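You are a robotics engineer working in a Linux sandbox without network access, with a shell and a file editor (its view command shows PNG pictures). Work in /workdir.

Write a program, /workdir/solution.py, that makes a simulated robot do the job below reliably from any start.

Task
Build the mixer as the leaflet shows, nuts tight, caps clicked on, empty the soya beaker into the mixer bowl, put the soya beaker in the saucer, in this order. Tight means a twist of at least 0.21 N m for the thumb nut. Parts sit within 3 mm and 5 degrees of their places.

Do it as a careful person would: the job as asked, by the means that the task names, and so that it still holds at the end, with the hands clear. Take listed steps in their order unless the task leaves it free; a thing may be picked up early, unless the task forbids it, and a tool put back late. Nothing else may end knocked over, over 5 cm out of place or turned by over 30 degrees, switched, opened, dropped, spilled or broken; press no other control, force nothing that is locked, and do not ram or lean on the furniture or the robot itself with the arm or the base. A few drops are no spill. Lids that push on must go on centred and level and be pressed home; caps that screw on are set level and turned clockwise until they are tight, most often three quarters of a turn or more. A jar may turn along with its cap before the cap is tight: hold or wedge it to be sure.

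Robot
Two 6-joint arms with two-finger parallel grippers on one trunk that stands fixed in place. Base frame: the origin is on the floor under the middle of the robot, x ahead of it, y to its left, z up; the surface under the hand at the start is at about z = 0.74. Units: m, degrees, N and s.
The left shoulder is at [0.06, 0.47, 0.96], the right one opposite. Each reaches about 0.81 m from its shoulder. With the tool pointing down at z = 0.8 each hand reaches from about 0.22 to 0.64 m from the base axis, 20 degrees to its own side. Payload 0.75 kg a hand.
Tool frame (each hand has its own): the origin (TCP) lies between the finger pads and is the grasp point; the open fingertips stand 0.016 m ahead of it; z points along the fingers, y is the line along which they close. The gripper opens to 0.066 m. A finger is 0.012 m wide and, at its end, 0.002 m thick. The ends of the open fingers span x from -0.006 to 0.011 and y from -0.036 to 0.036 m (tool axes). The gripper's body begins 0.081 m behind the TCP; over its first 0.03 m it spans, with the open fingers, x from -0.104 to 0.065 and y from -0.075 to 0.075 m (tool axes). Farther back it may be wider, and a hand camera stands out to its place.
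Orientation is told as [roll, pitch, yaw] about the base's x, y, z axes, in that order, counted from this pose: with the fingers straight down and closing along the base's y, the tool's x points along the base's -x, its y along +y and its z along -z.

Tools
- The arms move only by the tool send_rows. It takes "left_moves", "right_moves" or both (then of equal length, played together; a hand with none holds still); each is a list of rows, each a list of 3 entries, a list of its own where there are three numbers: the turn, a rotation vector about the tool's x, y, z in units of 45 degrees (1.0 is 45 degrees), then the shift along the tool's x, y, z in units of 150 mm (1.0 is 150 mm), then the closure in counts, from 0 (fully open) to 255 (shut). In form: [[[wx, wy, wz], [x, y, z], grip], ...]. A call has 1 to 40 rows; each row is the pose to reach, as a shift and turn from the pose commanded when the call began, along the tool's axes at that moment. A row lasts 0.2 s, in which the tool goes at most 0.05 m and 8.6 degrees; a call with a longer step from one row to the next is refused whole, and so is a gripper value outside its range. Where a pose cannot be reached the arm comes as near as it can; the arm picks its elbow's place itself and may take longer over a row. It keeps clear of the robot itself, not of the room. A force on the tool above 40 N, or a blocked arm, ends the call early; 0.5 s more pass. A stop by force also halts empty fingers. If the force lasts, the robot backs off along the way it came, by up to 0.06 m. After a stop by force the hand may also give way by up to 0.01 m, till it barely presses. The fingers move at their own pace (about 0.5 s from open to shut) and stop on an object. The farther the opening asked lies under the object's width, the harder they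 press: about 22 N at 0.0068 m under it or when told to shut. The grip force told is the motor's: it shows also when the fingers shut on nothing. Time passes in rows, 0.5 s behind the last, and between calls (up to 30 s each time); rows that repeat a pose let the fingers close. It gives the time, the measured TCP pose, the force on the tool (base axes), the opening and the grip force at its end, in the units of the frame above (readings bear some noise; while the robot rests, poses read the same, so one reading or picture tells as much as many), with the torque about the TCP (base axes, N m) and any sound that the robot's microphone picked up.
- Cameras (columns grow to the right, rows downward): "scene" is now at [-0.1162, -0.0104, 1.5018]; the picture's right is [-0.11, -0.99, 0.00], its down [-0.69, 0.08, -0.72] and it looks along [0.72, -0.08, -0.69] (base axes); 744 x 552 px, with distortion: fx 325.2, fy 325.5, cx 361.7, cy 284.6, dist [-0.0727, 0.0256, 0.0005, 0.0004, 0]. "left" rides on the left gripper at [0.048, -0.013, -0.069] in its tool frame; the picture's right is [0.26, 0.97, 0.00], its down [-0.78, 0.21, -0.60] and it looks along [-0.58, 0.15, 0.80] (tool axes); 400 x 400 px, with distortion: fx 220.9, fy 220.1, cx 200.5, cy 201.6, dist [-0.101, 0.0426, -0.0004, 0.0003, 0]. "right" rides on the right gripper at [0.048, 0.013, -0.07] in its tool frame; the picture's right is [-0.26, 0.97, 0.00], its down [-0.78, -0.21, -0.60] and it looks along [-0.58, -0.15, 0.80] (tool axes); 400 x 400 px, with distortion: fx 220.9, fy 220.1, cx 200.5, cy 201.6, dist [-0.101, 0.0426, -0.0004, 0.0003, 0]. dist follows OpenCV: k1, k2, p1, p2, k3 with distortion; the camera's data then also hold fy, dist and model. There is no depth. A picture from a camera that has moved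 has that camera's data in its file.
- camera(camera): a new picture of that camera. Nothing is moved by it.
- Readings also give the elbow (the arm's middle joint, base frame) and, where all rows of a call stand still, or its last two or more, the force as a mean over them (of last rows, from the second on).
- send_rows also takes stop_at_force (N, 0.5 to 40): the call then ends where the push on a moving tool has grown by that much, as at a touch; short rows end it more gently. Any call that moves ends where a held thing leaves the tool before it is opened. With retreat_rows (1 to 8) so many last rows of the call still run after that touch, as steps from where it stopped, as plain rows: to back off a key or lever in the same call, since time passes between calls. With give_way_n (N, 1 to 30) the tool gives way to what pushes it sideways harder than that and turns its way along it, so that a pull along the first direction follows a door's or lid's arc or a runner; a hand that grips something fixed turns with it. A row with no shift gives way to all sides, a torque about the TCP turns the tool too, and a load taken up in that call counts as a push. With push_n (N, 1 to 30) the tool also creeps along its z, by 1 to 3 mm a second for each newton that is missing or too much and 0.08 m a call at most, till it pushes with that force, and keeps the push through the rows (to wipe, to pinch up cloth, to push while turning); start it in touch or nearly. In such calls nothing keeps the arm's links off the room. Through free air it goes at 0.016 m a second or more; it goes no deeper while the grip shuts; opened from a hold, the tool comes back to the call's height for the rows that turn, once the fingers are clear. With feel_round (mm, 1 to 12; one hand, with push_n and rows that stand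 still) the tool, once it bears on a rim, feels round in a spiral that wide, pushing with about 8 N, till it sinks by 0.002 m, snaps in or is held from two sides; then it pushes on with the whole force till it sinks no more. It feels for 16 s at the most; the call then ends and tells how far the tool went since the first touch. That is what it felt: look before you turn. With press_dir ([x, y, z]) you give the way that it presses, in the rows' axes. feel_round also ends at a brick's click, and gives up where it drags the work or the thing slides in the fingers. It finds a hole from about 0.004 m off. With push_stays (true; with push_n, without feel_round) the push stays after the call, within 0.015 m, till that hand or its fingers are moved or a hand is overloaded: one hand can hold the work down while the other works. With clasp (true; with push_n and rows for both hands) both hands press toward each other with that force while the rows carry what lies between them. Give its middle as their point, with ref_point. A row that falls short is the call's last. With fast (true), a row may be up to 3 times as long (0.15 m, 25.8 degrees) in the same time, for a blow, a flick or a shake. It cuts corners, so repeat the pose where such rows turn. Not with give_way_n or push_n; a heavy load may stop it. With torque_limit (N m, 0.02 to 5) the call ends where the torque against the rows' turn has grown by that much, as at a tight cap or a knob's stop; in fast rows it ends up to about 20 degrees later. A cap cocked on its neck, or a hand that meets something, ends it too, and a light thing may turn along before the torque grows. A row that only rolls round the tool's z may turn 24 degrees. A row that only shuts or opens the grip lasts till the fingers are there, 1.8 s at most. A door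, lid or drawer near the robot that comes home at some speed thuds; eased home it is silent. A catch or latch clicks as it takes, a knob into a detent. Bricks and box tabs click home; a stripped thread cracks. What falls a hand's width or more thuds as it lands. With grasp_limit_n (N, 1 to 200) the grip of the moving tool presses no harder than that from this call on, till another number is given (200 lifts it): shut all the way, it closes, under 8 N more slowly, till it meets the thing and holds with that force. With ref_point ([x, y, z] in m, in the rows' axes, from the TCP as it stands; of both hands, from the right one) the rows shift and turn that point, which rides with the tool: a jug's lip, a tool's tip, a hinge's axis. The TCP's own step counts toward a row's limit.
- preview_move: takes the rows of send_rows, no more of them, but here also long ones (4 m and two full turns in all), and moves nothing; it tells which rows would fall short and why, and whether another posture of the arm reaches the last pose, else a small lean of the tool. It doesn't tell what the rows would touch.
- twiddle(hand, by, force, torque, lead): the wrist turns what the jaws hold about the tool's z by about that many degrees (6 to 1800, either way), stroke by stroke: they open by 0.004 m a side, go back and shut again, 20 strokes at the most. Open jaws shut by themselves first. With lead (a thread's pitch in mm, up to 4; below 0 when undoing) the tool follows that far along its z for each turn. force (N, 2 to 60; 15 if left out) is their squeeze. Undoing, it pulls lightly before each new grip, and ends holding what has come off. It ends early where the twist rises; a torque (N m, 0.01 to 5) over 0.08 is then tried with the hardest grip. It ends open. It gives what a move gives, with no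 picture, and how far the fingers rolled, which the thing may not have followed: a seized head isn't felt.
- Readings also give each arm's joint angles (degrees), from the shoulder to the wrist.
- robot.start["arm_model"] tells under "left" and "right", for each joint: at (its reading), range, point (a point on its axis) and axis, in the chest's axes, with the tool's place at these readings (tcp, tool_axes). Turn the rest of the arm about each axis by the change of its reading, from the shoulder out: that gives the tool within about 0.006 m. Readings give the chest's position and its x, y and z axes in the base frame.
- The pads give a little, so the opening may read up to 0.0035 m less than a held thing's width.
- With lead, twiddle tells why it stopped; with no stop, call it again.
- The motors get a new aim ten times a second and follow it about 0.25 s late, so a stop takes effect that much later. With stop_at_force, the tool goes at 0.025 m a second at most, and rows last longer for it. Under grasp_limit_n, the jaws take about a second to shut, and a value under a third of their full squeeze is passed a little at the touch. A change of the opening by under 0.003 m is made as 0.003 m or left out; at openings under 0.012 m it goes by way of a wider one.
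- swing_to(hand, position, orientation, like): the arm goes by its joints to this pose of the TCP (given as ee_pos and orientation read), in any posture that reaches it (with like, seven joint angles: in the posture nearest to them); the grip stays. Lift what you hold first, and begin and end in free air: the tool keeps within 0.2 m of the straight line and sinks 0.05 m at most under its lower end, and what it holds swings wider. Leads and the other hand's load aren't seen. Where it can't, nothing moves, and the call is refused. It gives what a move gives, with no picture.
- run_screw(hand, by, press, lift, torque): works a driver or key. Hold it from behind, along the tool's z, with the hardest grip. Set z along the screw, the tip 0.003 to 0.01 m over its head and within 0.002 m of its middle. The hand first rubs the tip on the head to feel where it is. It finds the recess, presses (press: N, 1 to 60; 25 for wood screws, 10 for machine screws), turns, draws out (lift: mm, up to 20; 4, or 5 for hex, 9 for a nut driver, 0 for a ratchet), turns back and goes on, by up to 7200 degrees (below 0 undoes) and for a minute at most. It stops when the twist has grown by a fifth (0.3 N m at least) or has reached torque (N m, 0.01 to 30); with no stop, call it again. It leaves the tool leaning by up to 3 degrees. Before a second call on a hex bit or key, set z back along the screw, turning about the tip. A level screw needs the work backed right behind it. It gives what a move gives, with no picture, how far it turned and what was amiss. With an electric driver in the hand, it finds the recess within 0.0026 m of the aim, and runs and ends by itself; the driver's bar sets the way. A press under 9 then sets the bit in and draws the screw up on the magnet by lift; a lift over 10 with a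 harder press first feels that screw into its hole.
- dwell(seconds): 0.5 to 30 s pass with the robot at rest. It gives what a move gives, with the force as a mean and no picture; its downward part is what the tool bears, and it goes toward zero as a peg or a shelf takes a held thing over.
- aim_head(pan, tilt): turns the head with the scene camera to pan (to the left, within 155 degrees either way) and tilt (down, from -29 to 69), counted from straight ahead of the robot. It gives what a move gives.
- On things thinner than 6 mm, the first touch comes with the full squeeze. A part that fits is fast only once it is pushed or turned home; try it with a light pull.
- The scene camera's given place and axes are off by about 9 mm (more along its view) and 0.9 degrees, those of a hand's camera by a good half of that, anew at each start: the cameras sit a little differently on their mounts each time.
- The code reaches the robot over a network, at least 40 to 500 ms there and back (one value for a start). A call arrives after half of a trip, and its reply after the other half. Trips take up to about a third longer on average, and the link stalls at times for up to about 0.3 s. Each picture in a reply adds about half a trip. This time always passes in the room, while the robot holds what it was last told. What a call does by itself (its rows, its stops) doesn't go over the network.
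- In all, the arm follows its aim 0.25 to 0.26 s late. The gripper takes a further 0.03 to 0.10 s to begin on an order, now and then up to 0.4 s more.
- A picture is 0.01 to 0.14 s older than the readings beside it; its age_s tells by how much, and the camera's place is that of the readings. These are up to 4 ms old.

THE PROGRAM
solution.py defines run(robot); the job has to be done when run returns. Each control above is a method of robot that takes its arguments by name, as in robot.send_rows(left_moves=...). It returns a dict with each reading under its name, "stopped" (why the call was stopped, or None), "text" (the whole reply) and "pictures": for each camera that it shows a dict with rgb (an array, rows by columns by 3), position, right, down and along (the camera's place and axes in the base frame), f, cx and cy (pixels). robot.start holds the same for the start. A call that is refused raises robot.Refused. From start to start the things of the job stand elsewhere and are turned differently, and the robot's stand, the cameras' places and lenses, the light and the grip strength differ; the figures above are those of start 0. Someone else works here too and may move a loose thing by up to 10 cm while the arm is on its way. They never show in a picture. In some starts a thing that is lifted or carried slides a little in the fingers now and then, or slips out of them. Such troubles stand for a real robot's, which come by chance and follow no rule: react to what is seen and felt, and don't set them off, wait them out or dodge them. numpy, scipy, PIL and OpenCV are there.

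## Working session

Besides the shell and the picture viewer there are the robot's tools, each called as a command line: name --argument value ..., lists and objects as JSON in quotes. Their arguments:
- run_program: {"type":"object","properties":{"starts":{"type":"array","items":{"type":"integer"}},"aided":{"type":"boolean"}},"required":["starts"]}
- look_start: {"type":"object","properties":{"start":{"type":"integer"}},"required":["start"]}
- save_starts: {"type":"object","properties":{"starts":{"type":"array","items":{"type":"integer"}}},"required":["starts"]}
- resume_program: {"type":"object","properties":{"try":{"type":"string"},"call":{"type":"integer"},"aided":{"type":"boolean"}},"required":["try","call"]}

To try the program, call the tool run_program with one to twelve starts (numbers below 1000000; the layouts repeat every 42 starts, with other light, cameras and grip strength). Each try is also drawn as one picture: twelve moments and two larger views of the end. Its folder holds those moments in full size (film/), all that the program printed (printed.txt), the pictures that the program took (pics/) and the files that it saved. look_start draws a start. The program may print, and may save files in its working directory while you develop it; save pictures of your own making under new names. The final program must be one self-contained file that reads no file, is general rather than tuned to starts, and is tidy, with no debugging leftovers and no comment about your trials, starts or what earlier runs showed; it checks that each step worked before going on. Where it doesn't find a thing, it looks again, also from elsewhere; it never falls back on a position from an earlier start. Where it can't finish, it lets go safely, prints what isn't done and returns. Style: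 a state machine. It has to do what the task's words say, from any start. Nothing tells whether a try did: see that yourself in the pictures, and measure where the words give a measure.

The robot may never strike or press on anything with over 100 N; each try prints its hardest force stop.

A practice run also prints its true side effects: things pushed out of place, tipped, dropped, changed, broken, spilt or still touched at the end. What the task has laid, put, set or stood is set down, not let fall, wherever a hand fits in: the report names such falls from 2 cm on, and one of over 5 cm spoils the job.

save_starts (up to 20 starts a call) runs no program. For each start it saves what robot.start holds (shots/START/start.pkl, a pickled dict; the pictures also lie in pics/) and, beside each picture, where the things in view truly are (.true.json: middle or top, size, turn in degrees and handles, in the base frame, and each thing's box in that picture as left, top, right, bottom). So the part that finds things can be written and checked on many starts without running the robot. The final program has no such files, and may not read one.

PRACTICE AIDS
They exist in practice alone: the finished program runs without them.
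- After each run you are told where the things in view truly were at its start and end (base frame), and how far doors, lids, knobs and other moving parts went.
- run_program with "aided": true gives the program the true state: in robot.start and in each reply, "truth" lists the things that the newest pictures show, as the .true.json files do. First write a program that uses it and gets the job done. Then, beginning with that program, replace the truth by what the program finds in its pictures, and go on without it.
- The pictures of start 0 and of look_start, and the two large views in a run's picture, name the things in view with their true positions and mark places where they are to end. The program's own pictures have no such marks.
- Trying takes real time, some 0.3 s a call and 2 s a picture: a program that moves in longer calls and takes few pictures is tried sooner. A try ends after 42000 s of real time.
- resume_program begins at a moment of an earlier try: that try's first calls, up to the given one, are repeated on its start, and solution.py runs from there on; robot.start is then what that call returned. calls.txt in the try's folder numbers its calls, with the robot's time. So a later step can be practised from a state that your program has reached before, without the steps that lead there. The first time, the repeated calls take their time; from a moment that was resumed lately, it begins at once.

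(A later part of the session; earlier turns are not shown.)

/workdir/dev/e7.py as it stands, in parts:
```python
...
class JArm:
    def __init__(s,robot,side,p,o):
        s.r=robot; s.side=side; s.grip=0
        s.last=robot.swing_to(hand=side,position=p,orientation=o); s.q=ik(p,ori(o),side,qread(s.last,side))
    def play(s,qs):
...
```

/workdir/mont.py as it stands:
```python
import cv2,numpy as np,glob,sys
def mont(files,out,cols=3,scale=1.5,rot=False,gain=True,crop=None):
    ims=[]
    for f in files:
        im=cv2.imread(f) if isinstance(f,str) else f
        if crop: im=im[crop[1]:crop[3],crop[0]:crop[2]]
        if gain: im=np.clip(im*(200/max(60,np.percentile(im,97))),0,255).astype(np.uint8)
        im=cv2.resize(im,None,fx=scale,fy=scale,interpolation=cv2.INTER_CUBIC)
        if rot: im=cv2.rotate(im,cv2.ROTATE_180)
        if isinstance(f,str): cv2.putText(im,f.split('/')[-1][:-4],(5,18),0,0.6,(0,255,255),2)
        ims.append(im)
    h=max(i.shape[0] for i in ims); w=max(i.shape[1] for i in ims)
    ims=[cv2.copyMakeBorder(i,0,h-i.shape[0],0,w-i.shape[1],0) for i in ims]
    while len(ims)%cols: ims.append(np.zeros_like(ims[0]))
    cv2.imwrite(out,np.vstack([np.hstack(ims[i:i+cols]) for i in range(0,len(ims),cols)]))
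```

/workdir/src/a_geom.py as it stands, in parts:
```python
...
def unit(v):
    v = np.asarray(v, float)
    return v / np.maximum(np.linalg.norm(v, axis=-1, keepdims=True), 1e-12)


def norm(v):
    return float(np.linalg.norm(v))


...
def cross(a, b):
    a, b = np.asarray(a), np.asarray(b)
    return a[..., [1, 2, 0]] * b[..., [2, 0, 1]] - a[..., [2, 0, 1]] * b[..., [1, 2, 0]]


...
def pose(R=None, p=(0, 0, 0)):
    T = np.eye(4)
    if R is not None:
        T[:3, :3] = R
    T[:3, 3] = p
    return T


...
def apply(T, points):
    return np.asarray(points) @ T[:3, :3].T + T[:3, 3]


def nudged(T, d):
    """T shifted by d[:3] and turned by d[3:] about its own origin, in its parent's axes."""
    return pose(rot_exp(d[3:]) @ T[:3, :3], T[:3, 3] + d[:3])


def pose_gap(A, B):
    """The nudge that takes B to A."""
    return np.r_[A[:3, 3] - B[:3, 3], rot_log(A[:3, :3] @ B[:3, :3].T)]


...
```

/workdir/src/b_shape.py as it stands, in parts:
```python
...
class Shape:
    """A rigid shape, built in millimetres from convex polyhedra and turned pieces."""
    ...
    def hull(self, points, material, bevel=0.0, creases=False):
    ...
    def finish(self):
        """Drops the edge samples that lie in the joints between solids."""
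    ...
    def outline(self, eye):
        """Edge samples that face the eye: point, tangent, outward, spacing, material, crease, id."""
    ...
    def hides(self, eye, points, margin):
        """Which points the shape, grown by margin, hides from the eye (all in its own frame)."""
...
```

View /workdir/v/a.png

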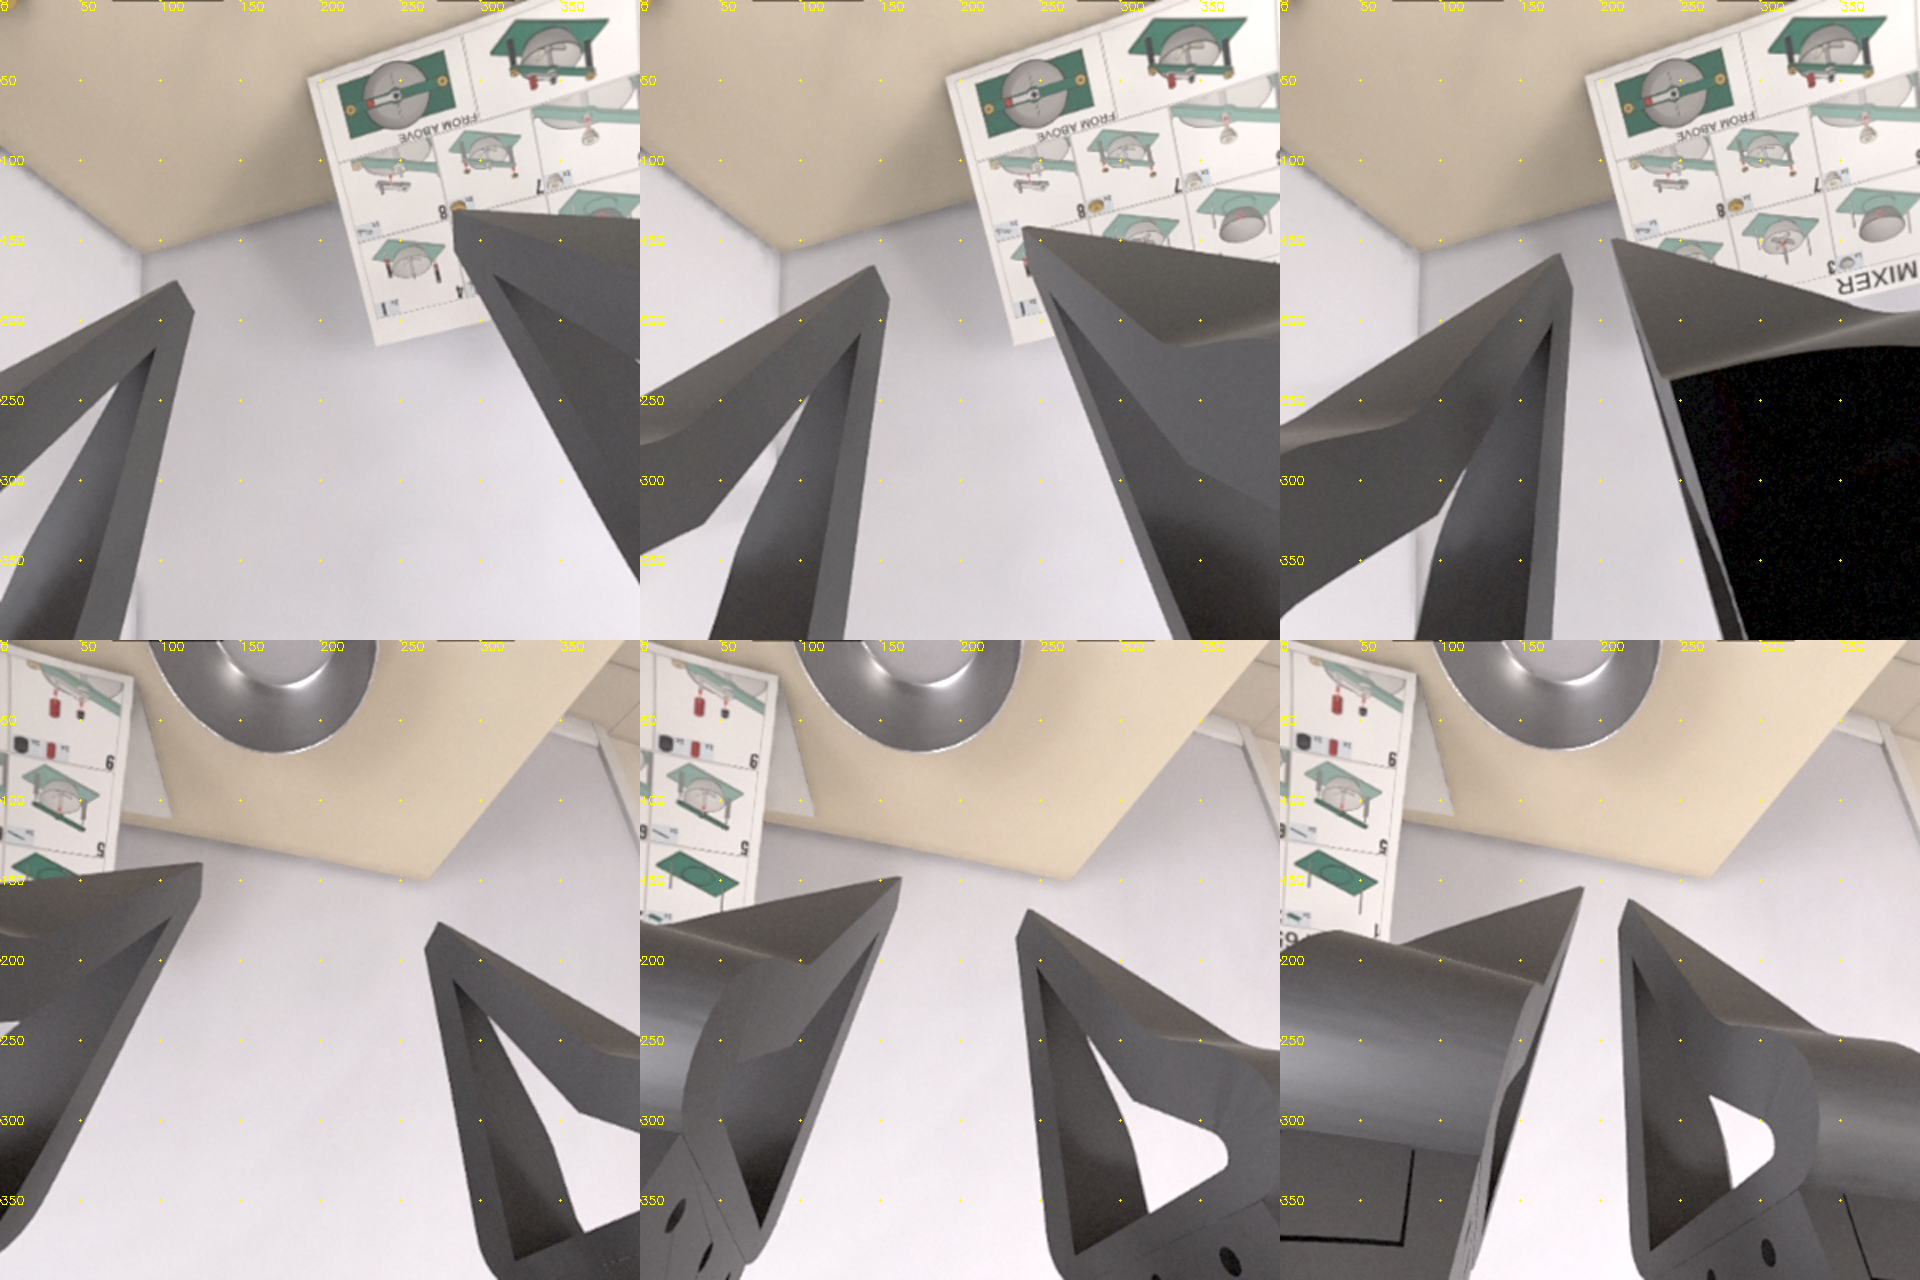

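```bash
cd /workdir && cat > src/c_picture.py <<'E'
# ---------------------------------------------------------------------------
# Pictures: colours, edges, and fitting a shape to them
# ---------------------------------------------------------------------------

def soft(x, low, high):
    return np.clip((x - low) / (high - low), 0, 1)


# How much a pixel looks like a material, from its redness, yellowness and lightness
# (logarithms, counted from the colour of the table).
LOOKS = {
    "green": lambda red, yellow, light: soft(red, -0.15, -0.55),
    "black": lambda red, yellow, light: soft(light, -0.5, -1.1) * soft(np.abs(red + 0.15), 0.45, 0.25),
    "brass": lambda red, yellow, light: soft(yellow, 0.2, 0.6) * soft(red, 0.55, 0.35),
    "red": lambda red, yellow, light: soft(red, 0.4, 0.9) * soft(yellow, 0.5, 0.2),
    "orange": lambda red, yellow, light: soft(red, 0.25, 0.6) * soft(yellow, 0.2, 0.6),
    "blue": lambda red, yellow, light: soft(yellow, -0.4, -0.8),
    "wood": lambda red, yellow, light: soft(red, 0.08, 0.3),
    "white": lambda red, yellow, light: soft(yellow, -0.05, -0.2) * soft(light, -0.7, -0.3) * soft(red, -0.4, -0.25),
    "steel": lambda red, yellow, light: soft(yellow, -0.05, -0.25) * soft(light, -1.2, -0.7) * soft(red, -0.4, -0.25),
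}
MATERIALS = list(LOOKS)


def blur(image, sigma):
    return cv2.GaussianBlur(image, (0, 0), sigma)


def slopes(image):
    return (cv2.Sobel(image, cv2.CV_32F, dx, 1 - dx, scale=0.125) for dx in (1, 0))


def sample(image, pixels):
    pixels = pixels.astype(np.float32)
    return cv2.remap(image, pixels[..., 0], pixels[..., 1], cv2.INTER_LINEAR, borderMode=cv2.BORDER_REPLICATE)


class Picture:
    def __init__(self, data):
        self.rgb = blur(data["rgb"].astype(np.float32), 0.6)
        self.height, self.width = self.rgb.shape[:2]
        self.focal = np.array([data["f"], data.get("fy", data["f"])])
        self.middle = np.array([data["cx"], data["cy"]])
        self.dist = np.array(data.get("dist", np.zeros(5)), float)
        axes = np.column_stack([data["right"], data["down"], data["along"]])
        self.given_pose = pose(Rotation.from_matrix(axes).as_matrix(), data["position"])
        self.covered = np.zeros((self.height, self.width), np.uint8)
        self.cache = {}

    def balance(self, table_colour):
        """Tells colours relative to the table's, which cancels the light and the colour cast."""
        self.level = self.rgb / table_colour.astype(np.float32)
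        r, g, b = cv2.split(np.log(self.level + 0.04))
        self.tones = r - g, g - b, (r + g + b) / 3

    def project(self, points):
        xy = points[..., :2] / np.maximum(points[..., 2:], 1e-3)
        r2 = np.minimum((xy * xy).sum(-1, keepdims=True), 3.0)
        k1, k2, p1, p2, k3 = self.dist
        gain = 1 + r2 * (k1 + r2 * (k2 + r2 * k3)) + 2 * np.clip(xy, -2, 2) @ [[p2], [p1]]
        return (xy * gain + r2 * [p2, p1]) * self.focal + self.middle

    def rays(self, pixels):
        K = np.array([[self.focal[0], 0, self.middle[0]], [0, self.focal[1], self.middle[1]], [0, 0, 1]])
        xy = cv2.undistortPoints(np.asarray(pixels, float).reshape(-1, 1, 2), K, self.dist)[:, 0]
        return np.column_stack([xy, np.ones(len(xy))])

    def shows(self, pixels, border=3):
        u, v = pixels[..., 0], pixels[..., 1]
        inside = (u > border) & (u < self.width - border) & (v > border) & (v < self.height - border)
        return inside & (self.covered[np.where(inside, v, 0).astype(int), np.where(inside, u, 0).astype(int)] == 0)

    def looks(self, material):
        if material not in self.cache:
            self.cache[material] = LOOKS[MATERIALS[material]](*self.tones).astype(np.float32)
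        return self.cache[material]

    def edge_field(self, material, scale):
        """Per pixel: the material's step (two channels) and the edges' doubled direction (two)."""
        if "grain" not in self.cache:
            gx, gy = slopes(self.level)
            xx, xy, yy = ((a * b).mean(2) for a, b in ((gx, gx), (gx, gy), (gy, gy)))
            total = xx + yy + (0.012 + 0.03 * self.level.mean(2)) ** 2
            self.cache["grain"] = np.dstack([xx - yy, 2 * xy]) * ((self.covered == 0) / total)[..., None]
        if (material, scale) not in self.cache:
            step = np.dstack(list(slopes(self.looks(material)))) * (self.covered == 0)[..., None]
            field = np.dstack([-step * 2.5 * np.hypot(scale, 1.0), self.cache["grain"] * np.hypot(scale / 1.6, 1.0)])
            self.cache[material, scale] = blur(field.astype(np.float32), scale)
        return self.cache[material, scale]


class Contour:
    """The visible edges of a shape at pose T in the camera's frame, as they fall in a picture."""

    def __init__(self, picture, shape, T, blockers=(), most=220):
        eye = inv(T)[:3, 3]
        rows = shape.outline(eye)
        points = apply(T, rows[:, :3])
        pixels = picture.project(points)
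        run = picture.project(points + rows[:, 3:6] @ T[:3, :3].T * 1e-4) - pixels
        length = np.linalg.norm(run, axis=1) * rows[:, 9] / 1e-4
        length *= (points[:, 2] > 0.02) & picture.shows(pixels)
        spacing = max(1.3, length.sum() / (1.6 * most))
        pick = np.flatnonzero(np.diff(np.r_[0.5, 0.5 + np.cumsum(length) / spacing].astype(int)))
        if len(pick):
            beside = rows[pick, :3] + rows[pick, 6:9] * 0.6 * MM
            hidden = shape.hides(eye, beside + unit(eye - beside) * MM, 0.0)
            for other, at, margin in blockers:
                back = inv(at)
                lifted = points[pick] - unit(points[pick]) * (3 * margin + MM)
                hidden |= other.hides(back[:3, 3], apply(back, lifted), margin)
            pick = pick[~hidden]
        rows, self.points, self.pixels = rows[pick], points[pick], pixels[pick]
        self.count = len(pick)
        self.weight = np.maximum(length[pick], spacing)
        self.material, self.crease, self.edge = rows[:, 10].astype(int), rows[:, 11] > 0, rows[:, 12]
        pull = np.stack([picture.project(self.points + d * 1e-5) - self.pixels for d in np.eye(3)], 2) / 1e-5
        self.normal = unit(run[pick][:, ::-1] * [1, -1])
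        outward = np.einsum("nij,nj->ni", pull, rows[:, 6:9] @ T[:3, :3].T)
        self.normal *= np.sign((self.normal * outward).sum(1, keepdims=True))
        self.motion = np.concatenate([pull, cross((self.points - T[:3, 3])[:, None], pull)], 2)
        self.jacobian = np.einsum("ni,nij->nj", self.normal, self.motion)


class Fit:
    """A shape's pose in a picture, with the information on it and how well the edges bear it out."""
    REACH = np.arange(-7, 7.1, 0.5)
    SCALES = (1.0, 2.0, 4.0, 8.0)
    FEWEST = 10

    def __init__(self, picture, shape, prior, spread, blockers=()):
        self.picture, self.shape, self.blockers = picture, shape, blockers
        self.prior, self.stiffness = prior, np.linalg.inv(spread + 1e-12 * np.eye(6))
        self.pose, self.support, self.likeness, self.length, self.surprise = prior, 0.0, 0.0, 0.0, 0.0
        self.rng = np.random.default_rng(0)
        start = self.search(spread)
        if start is not None:
            self.refine(start)

    def contour(self, T, most=220):
        contour = Contour(self.picture, self.shape, T, self.blockers, most)
        return contour if contour.count >= self.FEWEST else None

    def search(self, spread):
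        """A random search that narrows from the prior's spread down to about a pixel."""
        T, contour = self.prior, self.contour(self.prior, 90)
        if contour is None:
            return None
        moves = np.einsum("nia,nib->ab", contour.motion, contour.motion) / contour.count
        width = np.sqrt(np.trace(moves @ spread))
        size = np.sqrt(contour.pixels.var(0).sum())
        cloud, turn = spread * 1.7, 0
        while width > 1.0:
            scale = max(s for s in self.SCALES if s <= max(1.0, min(width / 2.5, size / 2.5)))
            count = int(np.clip(25 * (width / scale) ** 2, 350, 4000))
            tries = self.rng.standard_normal((count, 6)) @ np.linalg.cholesky(cloud + 1e-14 * np.eye(6)).T
            tries[0] = 0
            off = tries + pose_gap(T, self.prior)
            cost = 0.5 * ((off @ self.stiffness) * off).sum(1)
            T = nudged(T, tries[np.argmax(30 * self.scores(contour, tries, scale) - cost)])
            width, turn = min(width * 0.6, 3 * scale), turn + 1
            cloud = np.linalg.inv(self.stiffness + 3 * moves / width ** 2)
            if turn % 2:
                contour, anchor = self.contour(T, 90), T
                if contour is None:
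                    return None
            else:
                contour.pixels = contour.pixels + contour.motion @ pose_gap(T, anchor)
        return T

    def scores(self, contour, tries, scale):
        pixels = contour.pixels + (tries @ contour.motion.reshape(-1, 6).T).reshape(len(tries), -1, 2)
        nx, ny = contour.normal.T
        share = np.where(contour.crease, 0.0, 0.65)
        taste = np.column_stack([share * nx, share * ny, 0.5 * (nx * nx - ny * ny), nx * ny])
        answer = np.zeros(pixels.shape[:2])
        for material in np.unique(contour.material):
            these = contour.material == material
            field = sample(self.picture.edge_field(material, scale), pixels[:, these])
            answer[:, these] = np.einsum("tnc,nc->tn", field, taste[these])
        answer = np.where(self.picture.shows(pixels, 1), np.clip(answer, -0.2, 1.0), 0.15)
        return answer @ contour.weight / contour.weight.sum()

    def profiles(self, contour):
        """Along each normal: the strength of an edge, and the material's look inside and outside it."""
        pixels = contour.pixels[:, None] + contour.normal[:, None] * self.REACH[:, None]
        colour = sample(self.picture.level, pixels)
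        change = np.sqrt(((colour[:, 4:-2] - colour[:, 2:-4]) ** 2).mean(2))
        strength = change / (0.012 + 0.03 * colour[:, 3:-3].mean(2))
        look = np.zeros(pixels.shape[:2])
        for material in np.unique(contour.material):
            these = contour.material == material
            look[these] = sample(self.picture.looks(material), pixels[these])
        inner, outer = look[:, :-6], look[:, 6:]
        gate = np.where(contour.crease[:, None], 0.5, 0.25 + 0.75 * np.clip(inner - outer, 0, 1))
        shape = change * np.sqrt(gate)
        peak = (shape[:, 1:-1] >= shape[:, :-2]) & (shape[:, 1:-1] > shape[:, 2:])
        bend = np.minimum(shape[:, 2:] + shape[:, :-2] - 2 * shape[:, 1:-1], -1e-9)
        place = self.REACH[4:-4] + np.clip(0.25 * (shape[:, :-2] - shape[:, 2:]) / bend, -0.25, 0.25)
        trust = (soft(strength, 0.5, 2.0) * (0.6 + 0.4 * soft(strength, 2.0, 10.0)))[:, 1:-1] * peak
        return place, trust, gate[:, 1:-1], inner[:, 1:-1]

    def refine(self, T):
        for windows in ((2.0, 1.4, 1.0), (1.0, 0.7, 0.7)):
            contour = self.contour(T)
            if contour is None:
                return
            place, trust, gate, inner = self.profiles(contour)
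            J, rows = contour.jacobian, np.arange(contour.count)
            apart = np.linalg.norm(contour.pixels[:, None] - contour.pixels, axis=2)
            model_error = 0.12 * MM * self.picture.focal[0] / contour.points[:, 2].mean()
            shared = (0.2 ** 2 * (1 + contour.normal @ contour.normal.T) + (0.25 ** 2 + model_error ** 2) *
                      (contour.edge[:, None] == contour.edge) * np.exp(-apart / 25))
            step, off = np.zeros(6), pose_gap(T, self.prior)
            for window in windows:
                miss = place - (J @ step)[:, None]
                vote = trust * gate / (1 + (miss / (1.5 * window)) ** 2) ** 2
                best = vote.argmax(1)
                found, weight = place[rows, best], vote[rows, best]
                solved = np.linalg.solve(shared + np.diag((0.5 * window) ** 2 / (weight + 1e-6)), J)
                self.information, pull = J.T @ solved, solved.T @ found
                step = np.linalg.solve(self.information + self.stiffness, pull - self.stiffness @ off)
            T = nudged(T, step)
        self.pose, self.pull = T, pull - self.information @ step
        miss = np.abs(place - (J @ step)[:, None])
        share = contour.weight / contour.weight.sum()
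        self.support = share @ (soft(trust, 0.1, 0.5) * soft(miss, 1.6, 0.8)).max(1)
        self.likeness = share @ inner[rows, miss.argmin(1)]
        self.length = contour.weight.sum()
        self.surprise = float(np.sqrt((off + step) @ self.stiffness @ (off + step)))
        self.seen, self.found, self.votes = contour, found, weight
E
cat > dev/lib.py <<'E'
import glob,pickle,time,sys,os,json
os.environ.setdefault('OMP_NUM_THREADS','1'); os.environ.setdefault('OPENBLAS_NUM_THREADS','1')
for _f in sorted(glob.glob('/workdir/src/*.py')):
    exec(compile(open(_f).read(),_f,'exec'))
sys.path.insert(0,'/workdir')
from mont import mont
from plot import panel,grid
np.set_printoptions(precision=3,suppress=True,linewidth=190)
def canvas(pic,z=2):
    im=np.clip(pic.level*np.array([200,180,150])*0.9,0,255).astype(np.uint8)[:,:,::-1]
    return cv2.resize(np.ascontiguousarray(im),None,fx=z,fy=z,interpolation=cv2.INTER_CUBIC)
def dots(im,px,col,z=2):
    for u,v in px:
        u=int(round((u+.5)*z-.5));v=int(round((v+.5)*z-.5))
        if 0<=u<im.shape[1]-1 and 0<=v<im.shape[0]-1: im[v:v+(2 if z>1.9 else 1),u:u+(2 if z>1.9 else 1)]=col
E
cat > t6.py <<'E'
exec(open('dev/lib.py').read())
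from scipy.optimize import least_squares
# hand-picked corners, left hand of start 1, +y finger, three gaps
L=pickle.load(open('runs/014_start1/log.pkl','rb'))
C=[e for e in L if e[0]=='cam' and e[1]=='left' and e[4]=='finger']
e=C[0]; pic=Picture(e[3]['pictures']['left'])
r=e[2]; Tt=pose(Rotation.from_euler('xyz',r['left_orientation'],degrees=True).as_matrix()@TOOL_DOWN,r['left_ee_pos'])
M0=inv(Tt)@pic.given_pose; print(M0)
def P(panel,x,y): return np.array([(x-640*panel+.5)/1.6-.5,(y-640+.5)/1.6-.5])
G=[.066,.0351,.012]
obs={'tipP':[(0,1,439,923),(1,1,1029,909),(2,1,1629,899),(0,-1,201,863),(1,-1,901,877),(2,-1,1583,887)],
'tipM':[(0,1,425,948),(1,1,1016,937),(2,1,1618,928),(0,-1,200,896),(1,-1,898,907)],
'apex':[(0,1,454,980),(1,1,1037,968),(2,1,1632,958),(0,-1,168,920),(1,-1,879,934)],
'holeB':[(0,1,514,1260),(1,1,1075,1254),(2,1,1650,1250),(1,-1,760,1228)],
'kink':[(1,1,1135,1036),(2,1,1728,1023),(1,-1,810,965),(2,-1,1546,982)],
'heel':[(0,1,481,1246),(1,1,1050,1250),(2,1,1630,1250)],
'kn1':[(1,1,1255,1130),(2,1,1818,1115),(1,-1,683,1112)],
'ridge':[(1,1,1240,1042),(2,1,1828,1034),(2,-1,1400,944)],
}
names=list(obs)
def res(x):
    M=nudged(M0,x[:6]); out=[x[:3]/.007,x[3:6]/.01]
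    for i,n in enumerate(names):
        X=x[6+3*i:9+3*i]
        for k,s,u,v in obs[n]:
            out.append((pic.project(apply(inv(M),[X[0],s*(G[k]/2+X[1]),X[2]]))-P(k,u,v))/(1 if i<4 else 5))
        if n not in('ridge','tipP'): out.append([X[1]/.0003])
    out.append([(x[8]-.016)/1e-4,(x[9]+.006)/1e-3])
    return np.concatenate(out)
x0=np.r_[np.zeros(6),np.tile([0,0,-.01],len(names))]
s=least_squares(res,x0,x_scale=1e-3); print(s.x[:3]*1e3,s.x[3:6]/DEG,np.abs(s.fun).max())
for i,n in enumerate(names): print(n,s.x[6+3*i:9+3*i]*1e3)
E
python t6.py
```

```text
[[ 0.256 -0.775 -0.578  0.048]
 [ 0.967  0.204  0.154 -0.012]
 [-0.002 -0.598  0.801 -0.069]
 [ 0.     0.     0.     1.   ]]
[-5.615  1.992  0.051] [ 0.679 -0.056  0.15 ] 12.137261443489797
tipP [ 3.564 -0.059 16.   ]
tipM [-5.885 -0.236 16.436]
apex [-0.881  0.414 -4.796]
holeB [-14.719   3.641 -55.342]
kink [ 18.833   0.825 -42.119]
heel [-16.615   0.143 -54.22 ]
kn1 [ 23.729   1.022 -58.073]
ridge [ 15.386  21.899 -36.319]
```

```bash
cd /workdir && cat >> t6.py <<'E'
M=nudged(M0,s.x[:6])
for i,n in enumerate(names):
    X=s.x[6+3*i:9+3*i]
    print(n,[ (k,sg,np.round(pic.project(apply(inv(M),[X[0],sg*(G[k]/2+X[1]),X[2]]))-P(k,u,v),1).tolist()) for k,sg,u,v in obs[n]])
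E
python t6.py | tail -8
```

```text
tipP [(0, 1, [0.5, -0.8]), (1, 1, [-0.7, -0.3]), (2, 1, [-1.3, -0.4]), (0, -1, [-1.0, 0.1]), (1, -1, [-1.0, 0.1]), (2, -1, [0.1, 0.4])]
tipM [(0, 1, [-0.2, -0.2]), (1, 1, [-0.5, -0.6]), (2, 1, [-1.0, -0.7]), (0, -1, [-1.1, -0.4]), (1, -1, [-2.0, 0.7])]
apex [(0, 1, [1.1, 1.0]), (1, 1, [-0.8, 0.2]), (2, 1, [-2.7, -0.2]), (0, -1, [-0.3, -1.2]), (1, -1, [0.2, -0.1])]
holeB [(0, 1, [6.7, 1.2]), (1, 1, [-1.6, 0.5]), (2, 1, [-8.0, -0.5]), (1, -1, [4.9, -0.9])]
kink [(1, 1, [11.6, -0.7]), (2, 1, [-15.8, -3.6]), (1, -1, [9.2, 2.6]), (2, -1, [20.8, 6.7])]
heel [(0, 1, [8.5, 5.1]), (1, 1, [-4.0, -1.6]), (2, 1, [-12.8, -5.3])]
kn1 [(1, 1, [20.5, 17.8]), (2, 1, [-19.0, 15.5]), (1, -1, [31.4, -21.6])]
ridge [(1, 1, [3.5, 1.2]), (2, 1, [-4.9, -1.9]), (2, -1, [-1.3, 0.1])]
```

```bash
cd /workdir && sed -i "s/if n not in('ridge','tipP')/if n in('tipM',)/" t6.py && python t6.py | tail -17
```

```text
[-5.314 -0.049 -1.474] [-0.14  -0.06  -0.225] 4.826687920082406
tipP [ 3.165  0.369 16.   ]
tipM [-5.892 -0.13  15.417]
apex [-2.791  1.706 -3.107]
holeB [-22.755   7.489 -55.17 ]
kink [ 12.938   6.069 -36.648]
heel [-31.212   7.123 -52.605]
kn1 [ 15.175   9.872 -54.64 ]
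ridge [ 13.998  24.065 -35.93 ]
tipP [(0, 1, [0.2, -0.9]), (1, 1, [0.0, -0.1]), (2, 1, [0.1, -0.1]), (0, -1, [0.0, 0.3]), (1, -1, [-0.4, 0.2]), (2, -1, [0.2, 0.4])]
tipM [(0, 1, [-0.1, -0.2]), (1, 1, [0.1, -0.5]), (2, 1, [-0.0, -0.5]), (0, -1, [-0.1, -0.1]), (1, -1, [-1.0, 1.0])]
apex [(0, 1, [-0.0, 0.5]), (1, 1, [0.4, 0.3]), (2, 1, [0.3, 0.4]), (0, -1, [1.1, -0.6]), (1, -1, [-0.3, -0.1])]
holeB [(0, 1, [0.1, -1.0]), (1, 1, [-0.1, -0.2]), (2, 1, [0.2, 0.0]), (1, -1, [-0.0, 1.0])]
kink [(1, 1, [6.8, -2.2]), (2, 1, [-7.9, -2.4]), (1, -1, [-0.3, 1.1]), (2, -1, [-2.6, 2.1])]
heel [(0, 1, [0.1, 4.1]), (1, 1, [-0.6, -0.9]), (2, 1, [0.6, -3.1])]
kn1 [(1, 1, [1.8, 13.8]), (2, 1, [-8.0, 16.3]), (1, -1, [2.2, -24.1])]
ridge [(1, 1, [2.2, 0.4]), (2, 1, [-2.6, -1.9]), (2, -1, [-0.8, 1.0])]
```

```bash
cd /workdir && cat >> dev/lib.py <<'E'
from scipy.spatial import cKDTree
def tool_read(r,side):
    return pose(Rotation.from_euler('xyz',r[side+'_orientation'],degrees=True).as_matrix()@TOOL_DOWN,r[side+'_ee_pos'])
def shape_jac(fit,shapes,h):
    """normal displacement (px) of the fit's samples per unit parameter"""
    c=fit.seen; T=fit.pose; back=inv(T); eye=back[:3,3]
    base=fit.shape.outline(eye); idx=cKDTree(base[:,:3]).query(apply(back,c.points))[1]
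    key=lambda r: np.c_[r[:,:3],r[:,3:9]*2e-3*np.array([0,0,0,1,1,1])]
    B=base[idx]; p0=fit.picture.project(apply(T,B[:,:3])); cols=[]
    for s in shapes:
        R=s.outline(eye); d,j=cKDTree(key(R)).query(key(B))
        dp=R[j,:3]-B[:,:3]; dp-=B[:,3:6]*(dp*B[:,3:6]).sum(1,keepdims=True)
        cols.append(np.where(d<2.5e-3,((fit.picture.project(apply(T,B[:,:3]+dp))-p0)*c.normal).sum(1)/h,0))
    return np.array(cols).T
def resid(fit):
    """residual of samples at the final pose, weights"""
    c=fit.contour(fit.pose); place,trust,gate,inner=fit.profiles(c); vote=trust*gate/(1+(place/1.5)**2)**2
    b=vote.argmax(1); r=np.arange(c.count); fit.seen=c
    return place[r,b],vote[r,b]
def table_colour(pic):
    px=pic.rgb.reshape(-1,3)[::7]+1; a=np.log(px[:,0]/px[:,1]); b=np.log(px[:,1]/px[:,2])
    return np.median(px[(px.mean(1)>60)&(a>-.1)&(a<.4)&(b>0.0)&(b<.6)],0)
E
cat > t7.py <<'E'
exec(open('dev/lib.py').read())
names='xp xm t xk yk xh yh xr yr'.split()
th=np.array([3.3,-5.9,2.,11.8,4.9,-22.8,4.9,12.7,21.5])
def finger(th,s):
    xp,xm,t,xk,yk,xh,yh,xr,yr=th
    S=Shape(0.5)
    m=lambda P:[(x,s*y,z) for x,y,z in P]
    S.hull(m([(xp,0,16),(xm,0,16),(xp,t,16),(xm,t,16),(xk,yk,-30),(xh,yh,-30),(xr,yr,-30),(-18,yr,-30)]),'black')
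    S.hull(m([(x,y,z) for x in(-40,20) for y in (3,30) for z in(-29,-33)]),None)
    return S.finish()
cams=[]
for st in (1,7,8,17):
    L=pickle.load(open(f'runs/014_start{st}/log.pkl','rb'))
    for side in('right','left'):
        C=[e for e in L if e[0]=='cam' and e[1]==side and e[4]=='finger'][:5]
        tc=table_colour(Picture([e for e in L if e[0]=='cam' and e[1]==side and e[4]=='rand'][1][3]['pictures'][side]))
        P=[]
        for e in C:
            pic=Picture(e[3]['pictures'][side]); pic.balance(tc); P.append((pic,e[2][side+'_finger_gap']))
        M0=inv(tool_read(C[0][2],side))@P[0][0].given_pose
        cams.append(dict(st=st,side=side,P=P,M0=M0,M=M0.copy()))
class Pair(Shape): pass
def pair(th,gap):
    xp,xm,t,xk,yk,xh,yh,xr,yr=th; S=Shape(0.5)
    for s in(1,-1):
        m=lambda P:[(x,s*(y+gap*500),z) for x,y,z in P]
        S.hull(m([(xp,0,16),(xm,0,16),(xp,t,16),(xm,t,16),(xk,yk,-30),(xh,yh,-30),(xr,yr,-30),(-18,yr,-30)]),'black')
        S.hull(m([(x,y,z) for x in(-30,16) for y in (3,30) for z in(-28,-33)]),None)
    return S.finish()
for it in range(7):
    n=len(th); H=np.zeros((n+6*len(cams),)*2); g=np.zeros(len(H)); ims=[]; cache={}
    for ci,c in enumerate(cams):
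        sl=np.r_[np.arange(n),n+6*ci+np.arange(6)]
        if it==0:
            pic,gap=c['P'][0]; t0=time.time()
            f=Fit(pic,pair(th,gap),inv(c['M']),np.diag([.004,.004,.006,.01,.01,.01])**2); c['M']=inv(f.pose); print(f.support,f.likeness,f.surprise,time.time()-t0)
        for pic,gap in c['P']:
            gap=round(gap,4)
            if gap not in cache: cache[gap]=pair(th,gap),[pair(th+.2*np.eye(n)[k],gap) for k in range(n)]
            S,Sp=cache[gap]
            f=Fit(pic,S,inv(c['M']),np.eye(6)*1e-12); r,w=resid(f)
            J=np.c_[shape_jac(f,Sp,.2),f.seen.jacobian]
            H[np.ix_(sl,sl)]+=(J.T*w)@J; g[sl]+=J.T@(w*r)
            if it==6 and gap in(.066,.0351,.012) and ci%2==ci//2%2:
                im=canvas(pic); dots(im,f.seen.pixels,(0,0,255)); ims.append(im[200:700,100:700])
        W=np.diag(1/np.array([.004,.004,.006,.01,.01,.01])**2)*4; s6=sl[n:]
        H[np.ix_(s6,s6)]+=W; g[s6]-=W@pose_gap(inv(c['M']),inv(c['M0']))
    H[:n,:n]+=np.eye(n)*1.; H[1,1]+=1e4
    d=np.linalg.solve(H,g); th+=d[:n]
    for ci,c in enumerate(cams): c['M']=inv(nudged(inv(c['M']),d[n+6*ci:n+6*ci+6]))
    print(dict(zip(names,np.round(th,2).tolist())))
for c in cams: print(c['st'],c['side'],c['M0'][:3,3]*1e3,c['M'][:3,3]*1e3,pose_gap(c['M'],c['M0'])*np.r_[[1e3]*3,[1/DEG]*3])
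mont(ims,'v/a.png',cols=3,scale=1,gain=False)
E
python t7.py
```

```text
0.9912515389594948 0.881003933440428 3.1253667017083253 0.07479500770568848
0.9845980753548937 0.9002236582818521 1.6154795312410577 0.07004213333129883
0.9771359947556186 0.8157653978841792 2.6871155355534793 0.06456160545349121
0.9933736461358327 0.7250874035304337 1.8809199481666568 0.07076907157897949
0.9943001805230778 0.9653004937461012 1.0809774317570617 0.06321978569030762
0.9973045923512995 0.9298913848834311 1.7506886986730341 0.06388258934020996
0.9858748119526162 0.9910428041154148 1.9334158610297352 0.0654594898223877
0.9676261771165808 0.8227438520509395 3.2380621746970273 0.06347155570983887
{'xp': 3.89, 'xm': -5.9, 't': 1.73, 'xk': 11.8, 'yk': 4.9, 'xh': -22.25, 'yh': 4.51, 'xr': 13.1, 'yr': 22.02}
{'xp': 3.97, 'xm': -5.9, 't': 1.69, 'xk': 11.8, 'yk': 4.9, 'xh': -22.21, 'yh': 4.52, 'xr': 13.13, 'yr': 22.14}
{'xp': 3.97, 'xm': -5.9, 't': 1.7, 'xk': 11.8, 'yk': 4.9, 'xh': -22.21, 'yh': 4.52, 'xr': 13.13, 'yr': 22.13}
{'xp': 3.97, 'xm': -5.9, 't': 1.7, 'xk': 11.8, 'yk': 4.9, 'xh': -22.22, 'yh': 4.52, 'xr': 13.13, 'yr': 22.14}
{'xp': 3.97, 'xm': -5.9, 't': 1.7, 'xk': 11.8, 'yk': 4.9, 'xh': -22.21, 'yh': 4.52, 'xr': 13.13, 'yr': 22.14}
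{'xp': 3.97, 'xm': -5.89, 't': 1.7, 'xk': 11.8, 'yk': 4.9, 'xh': -22.21, 'yh': 4.52, 'xr': 13.13, 'yr': 22.13}
{'xp': 3.97, 'xm': -5.89, 't': 1.7, 'xk': 11.8, 'yk': 4.9, 'xh': -22.21, 'yh': 4.52, 'xr': 13.13, 'yr': 22.14}
1 right [ 47.871  13.725 -69.57 ] [ 35.429  12.749 -58.73 ] [-12.441  -0.977  10.84    0.333   0.158   0.357]
1 left [ 48.135 -12.45  -69.094] [ 43.289 -12.435 -70.933] [-4.846  0.015 -1.84  -0.059  0.177 -0.322]
7 right [ 47.696  11.307 -69.706] [ 38.736   9.264 -56.97 ] [-8.96  -2.043 12.736  0.025 -0.316  0.036]
7 left [ 47.476 -13.206 -69.008] [ 41.654 -10.941 -71.161] [-5.822  2.265 -2.153  0.034  0.189 -0.326]
8 right [ 48.966  12.12  -70.457] [ 46.189  12.191 -70.65 ] [-2.777  0.071 -0.193  0.33   0.009 -0.101]
8 left [ 48.382 -13.208 -69.286] [ 41.538 -13.691 -68.826] [-6.844 -0.483  0.46   0.064  0.204 -0.247]
17 right [ 46.522  13.381 -69.033] [ 41.113  13.412 -60.62 ] [-5.409  0.031  8.413 -0.194 -0.354 -0.5  ]
17 left [ 48.422 -12.548 -68.826] [ 37.671 -13.713 -72.965] [-10.751  -1.165  -4.139  -0.301  -0.195  -0.135]
```

View /workdir/v/a.png

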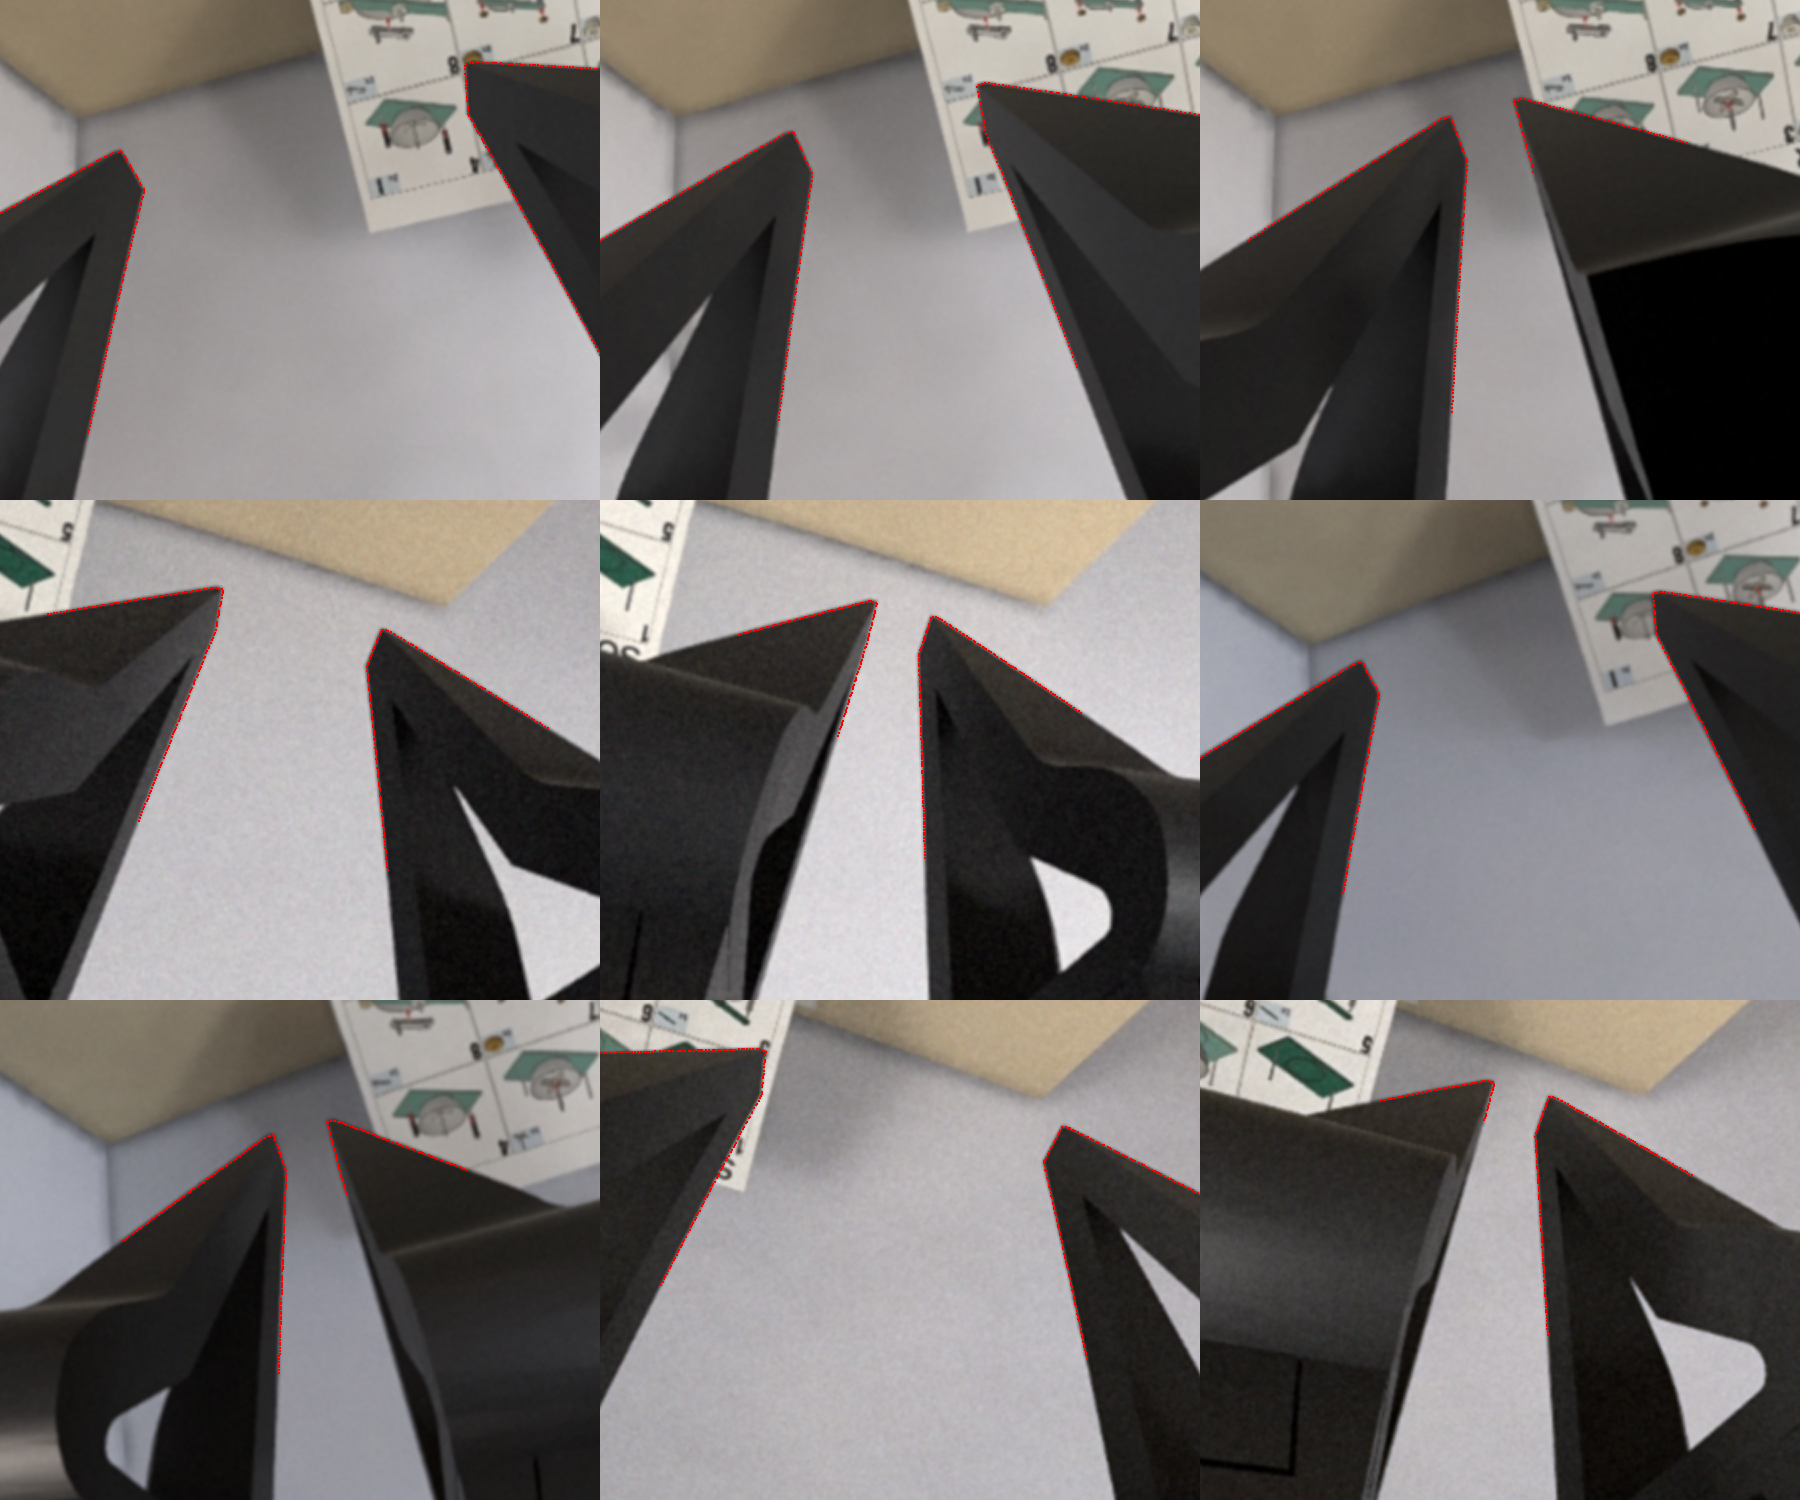

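```bash
cd /workdir && cat > t8.py <<'E'
exec(open('dev/lib.py').read())
th=np.array([3.97,-5.9,1.7,11.8,4.9,-22.2,4.52,13.13,22.14])
def pair(th,gap):
    xp,xm,t,xk,yk,xh,yh,xr,yr=th; S=Shape(0.5)
    for s in(1,-1):
        m=lambda P:[(x+5,s*(y+gap*500),z) for x,y,z in P]
        S.hull(m([(xp,0,16),(xm,0,16),(xp,t,16),(xm,t,16),(xk,yk,-30),(xh,yh,-30),(xr,yr,-30),(-18,yr,-30)]),'black')
        S.hull(m([(x,y,z) for x in(-30,16) for y in (3,30) for z in(-28,-33)]),None)
    return S.finish()
S=pair(th,.066); D={'left':[],'right':[]}
for st in list(range(48))+[84,85,88,89]:
    r=pickle.load(open(f'shots/{st}/start.pkl','rb'))
    for side in D:
        pic=Picture(r['pictures'][side]); pic.balance(table_colour(pic)); M0=inv(tool_read(r,side))@pic.given_pose
        f=Fit(pic,S,inv(M0),np.diag([.004,.004,.007,.01,.01,.01])**2); M=inv(f.pose)
        D[side].append(np.r_[pose_gap(M,M0)*np.r_[[1e3]*3,[1/DEG]*3],M0[:3,:3].T@(M[:3,3]-M0[:3,3])*1e3,f.support,M[:3,3]*1e3,M0[:3,3]*1e3])
for side in D:
    d=np.array(D[side]); print(side,'\n',d.mean(0),'\n',d.std(0),'\n',d.min(0),'\n',d.max(0))
E
python t8.py
```

```text
left 
 [ -0.216   0.36   -0.819  -0.145  -0.022  -0.119   0.294   0.731  -0.477   0.983  47.522 -12.233 -69.816  47.738 -12.593 -68.998] 
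 [4.615 3.6   5.703 0.269 0.267 0.24  3.747 3.08  6.577 0.014 4.547 3.601 5.543 0.547 0.454 0.457] 
 [-10.833  -9.328 -16.672  -0.82   -0.673  -0.599 -10.221  -6.54  -16.943   0.947  36.426 -22.005 -82.637  45.861 -13.418 -69.41 ] 
 [  9.251   7.112  11.321   0.353   0.649   0.505   8.783   6.469  14.585   1.     57.509  -4.808 -57.893  48.583 -11.74  -65.965]
right 
 [ -0.202   0.394   1.968  -0.062  -0.164   0.112   0.433  -1.099   1.636   0.976  47.543  13.091 -67.606  47.745  12.698 -69.574] 
 [4.665 3.081 5.23  0.28  0.317 0.319 2.971 3.185 6.296 0.054 4.396 3.196 5.009 0.939 0.863 0.502] 
 [-14.908  -6.229 -12.977  -1.134  -0.944  -0.924  -6.887  -7.067 -16.242   0.606  34.254   5.348 -79.76   45.533  11.271 -69.993] 
 [  9.32    7.209  12.932   0.402   0.686   0.723   7.755   9.     14.894   1.     54.853  20.78  -56.962  49.965  14.596 -66.782]
```

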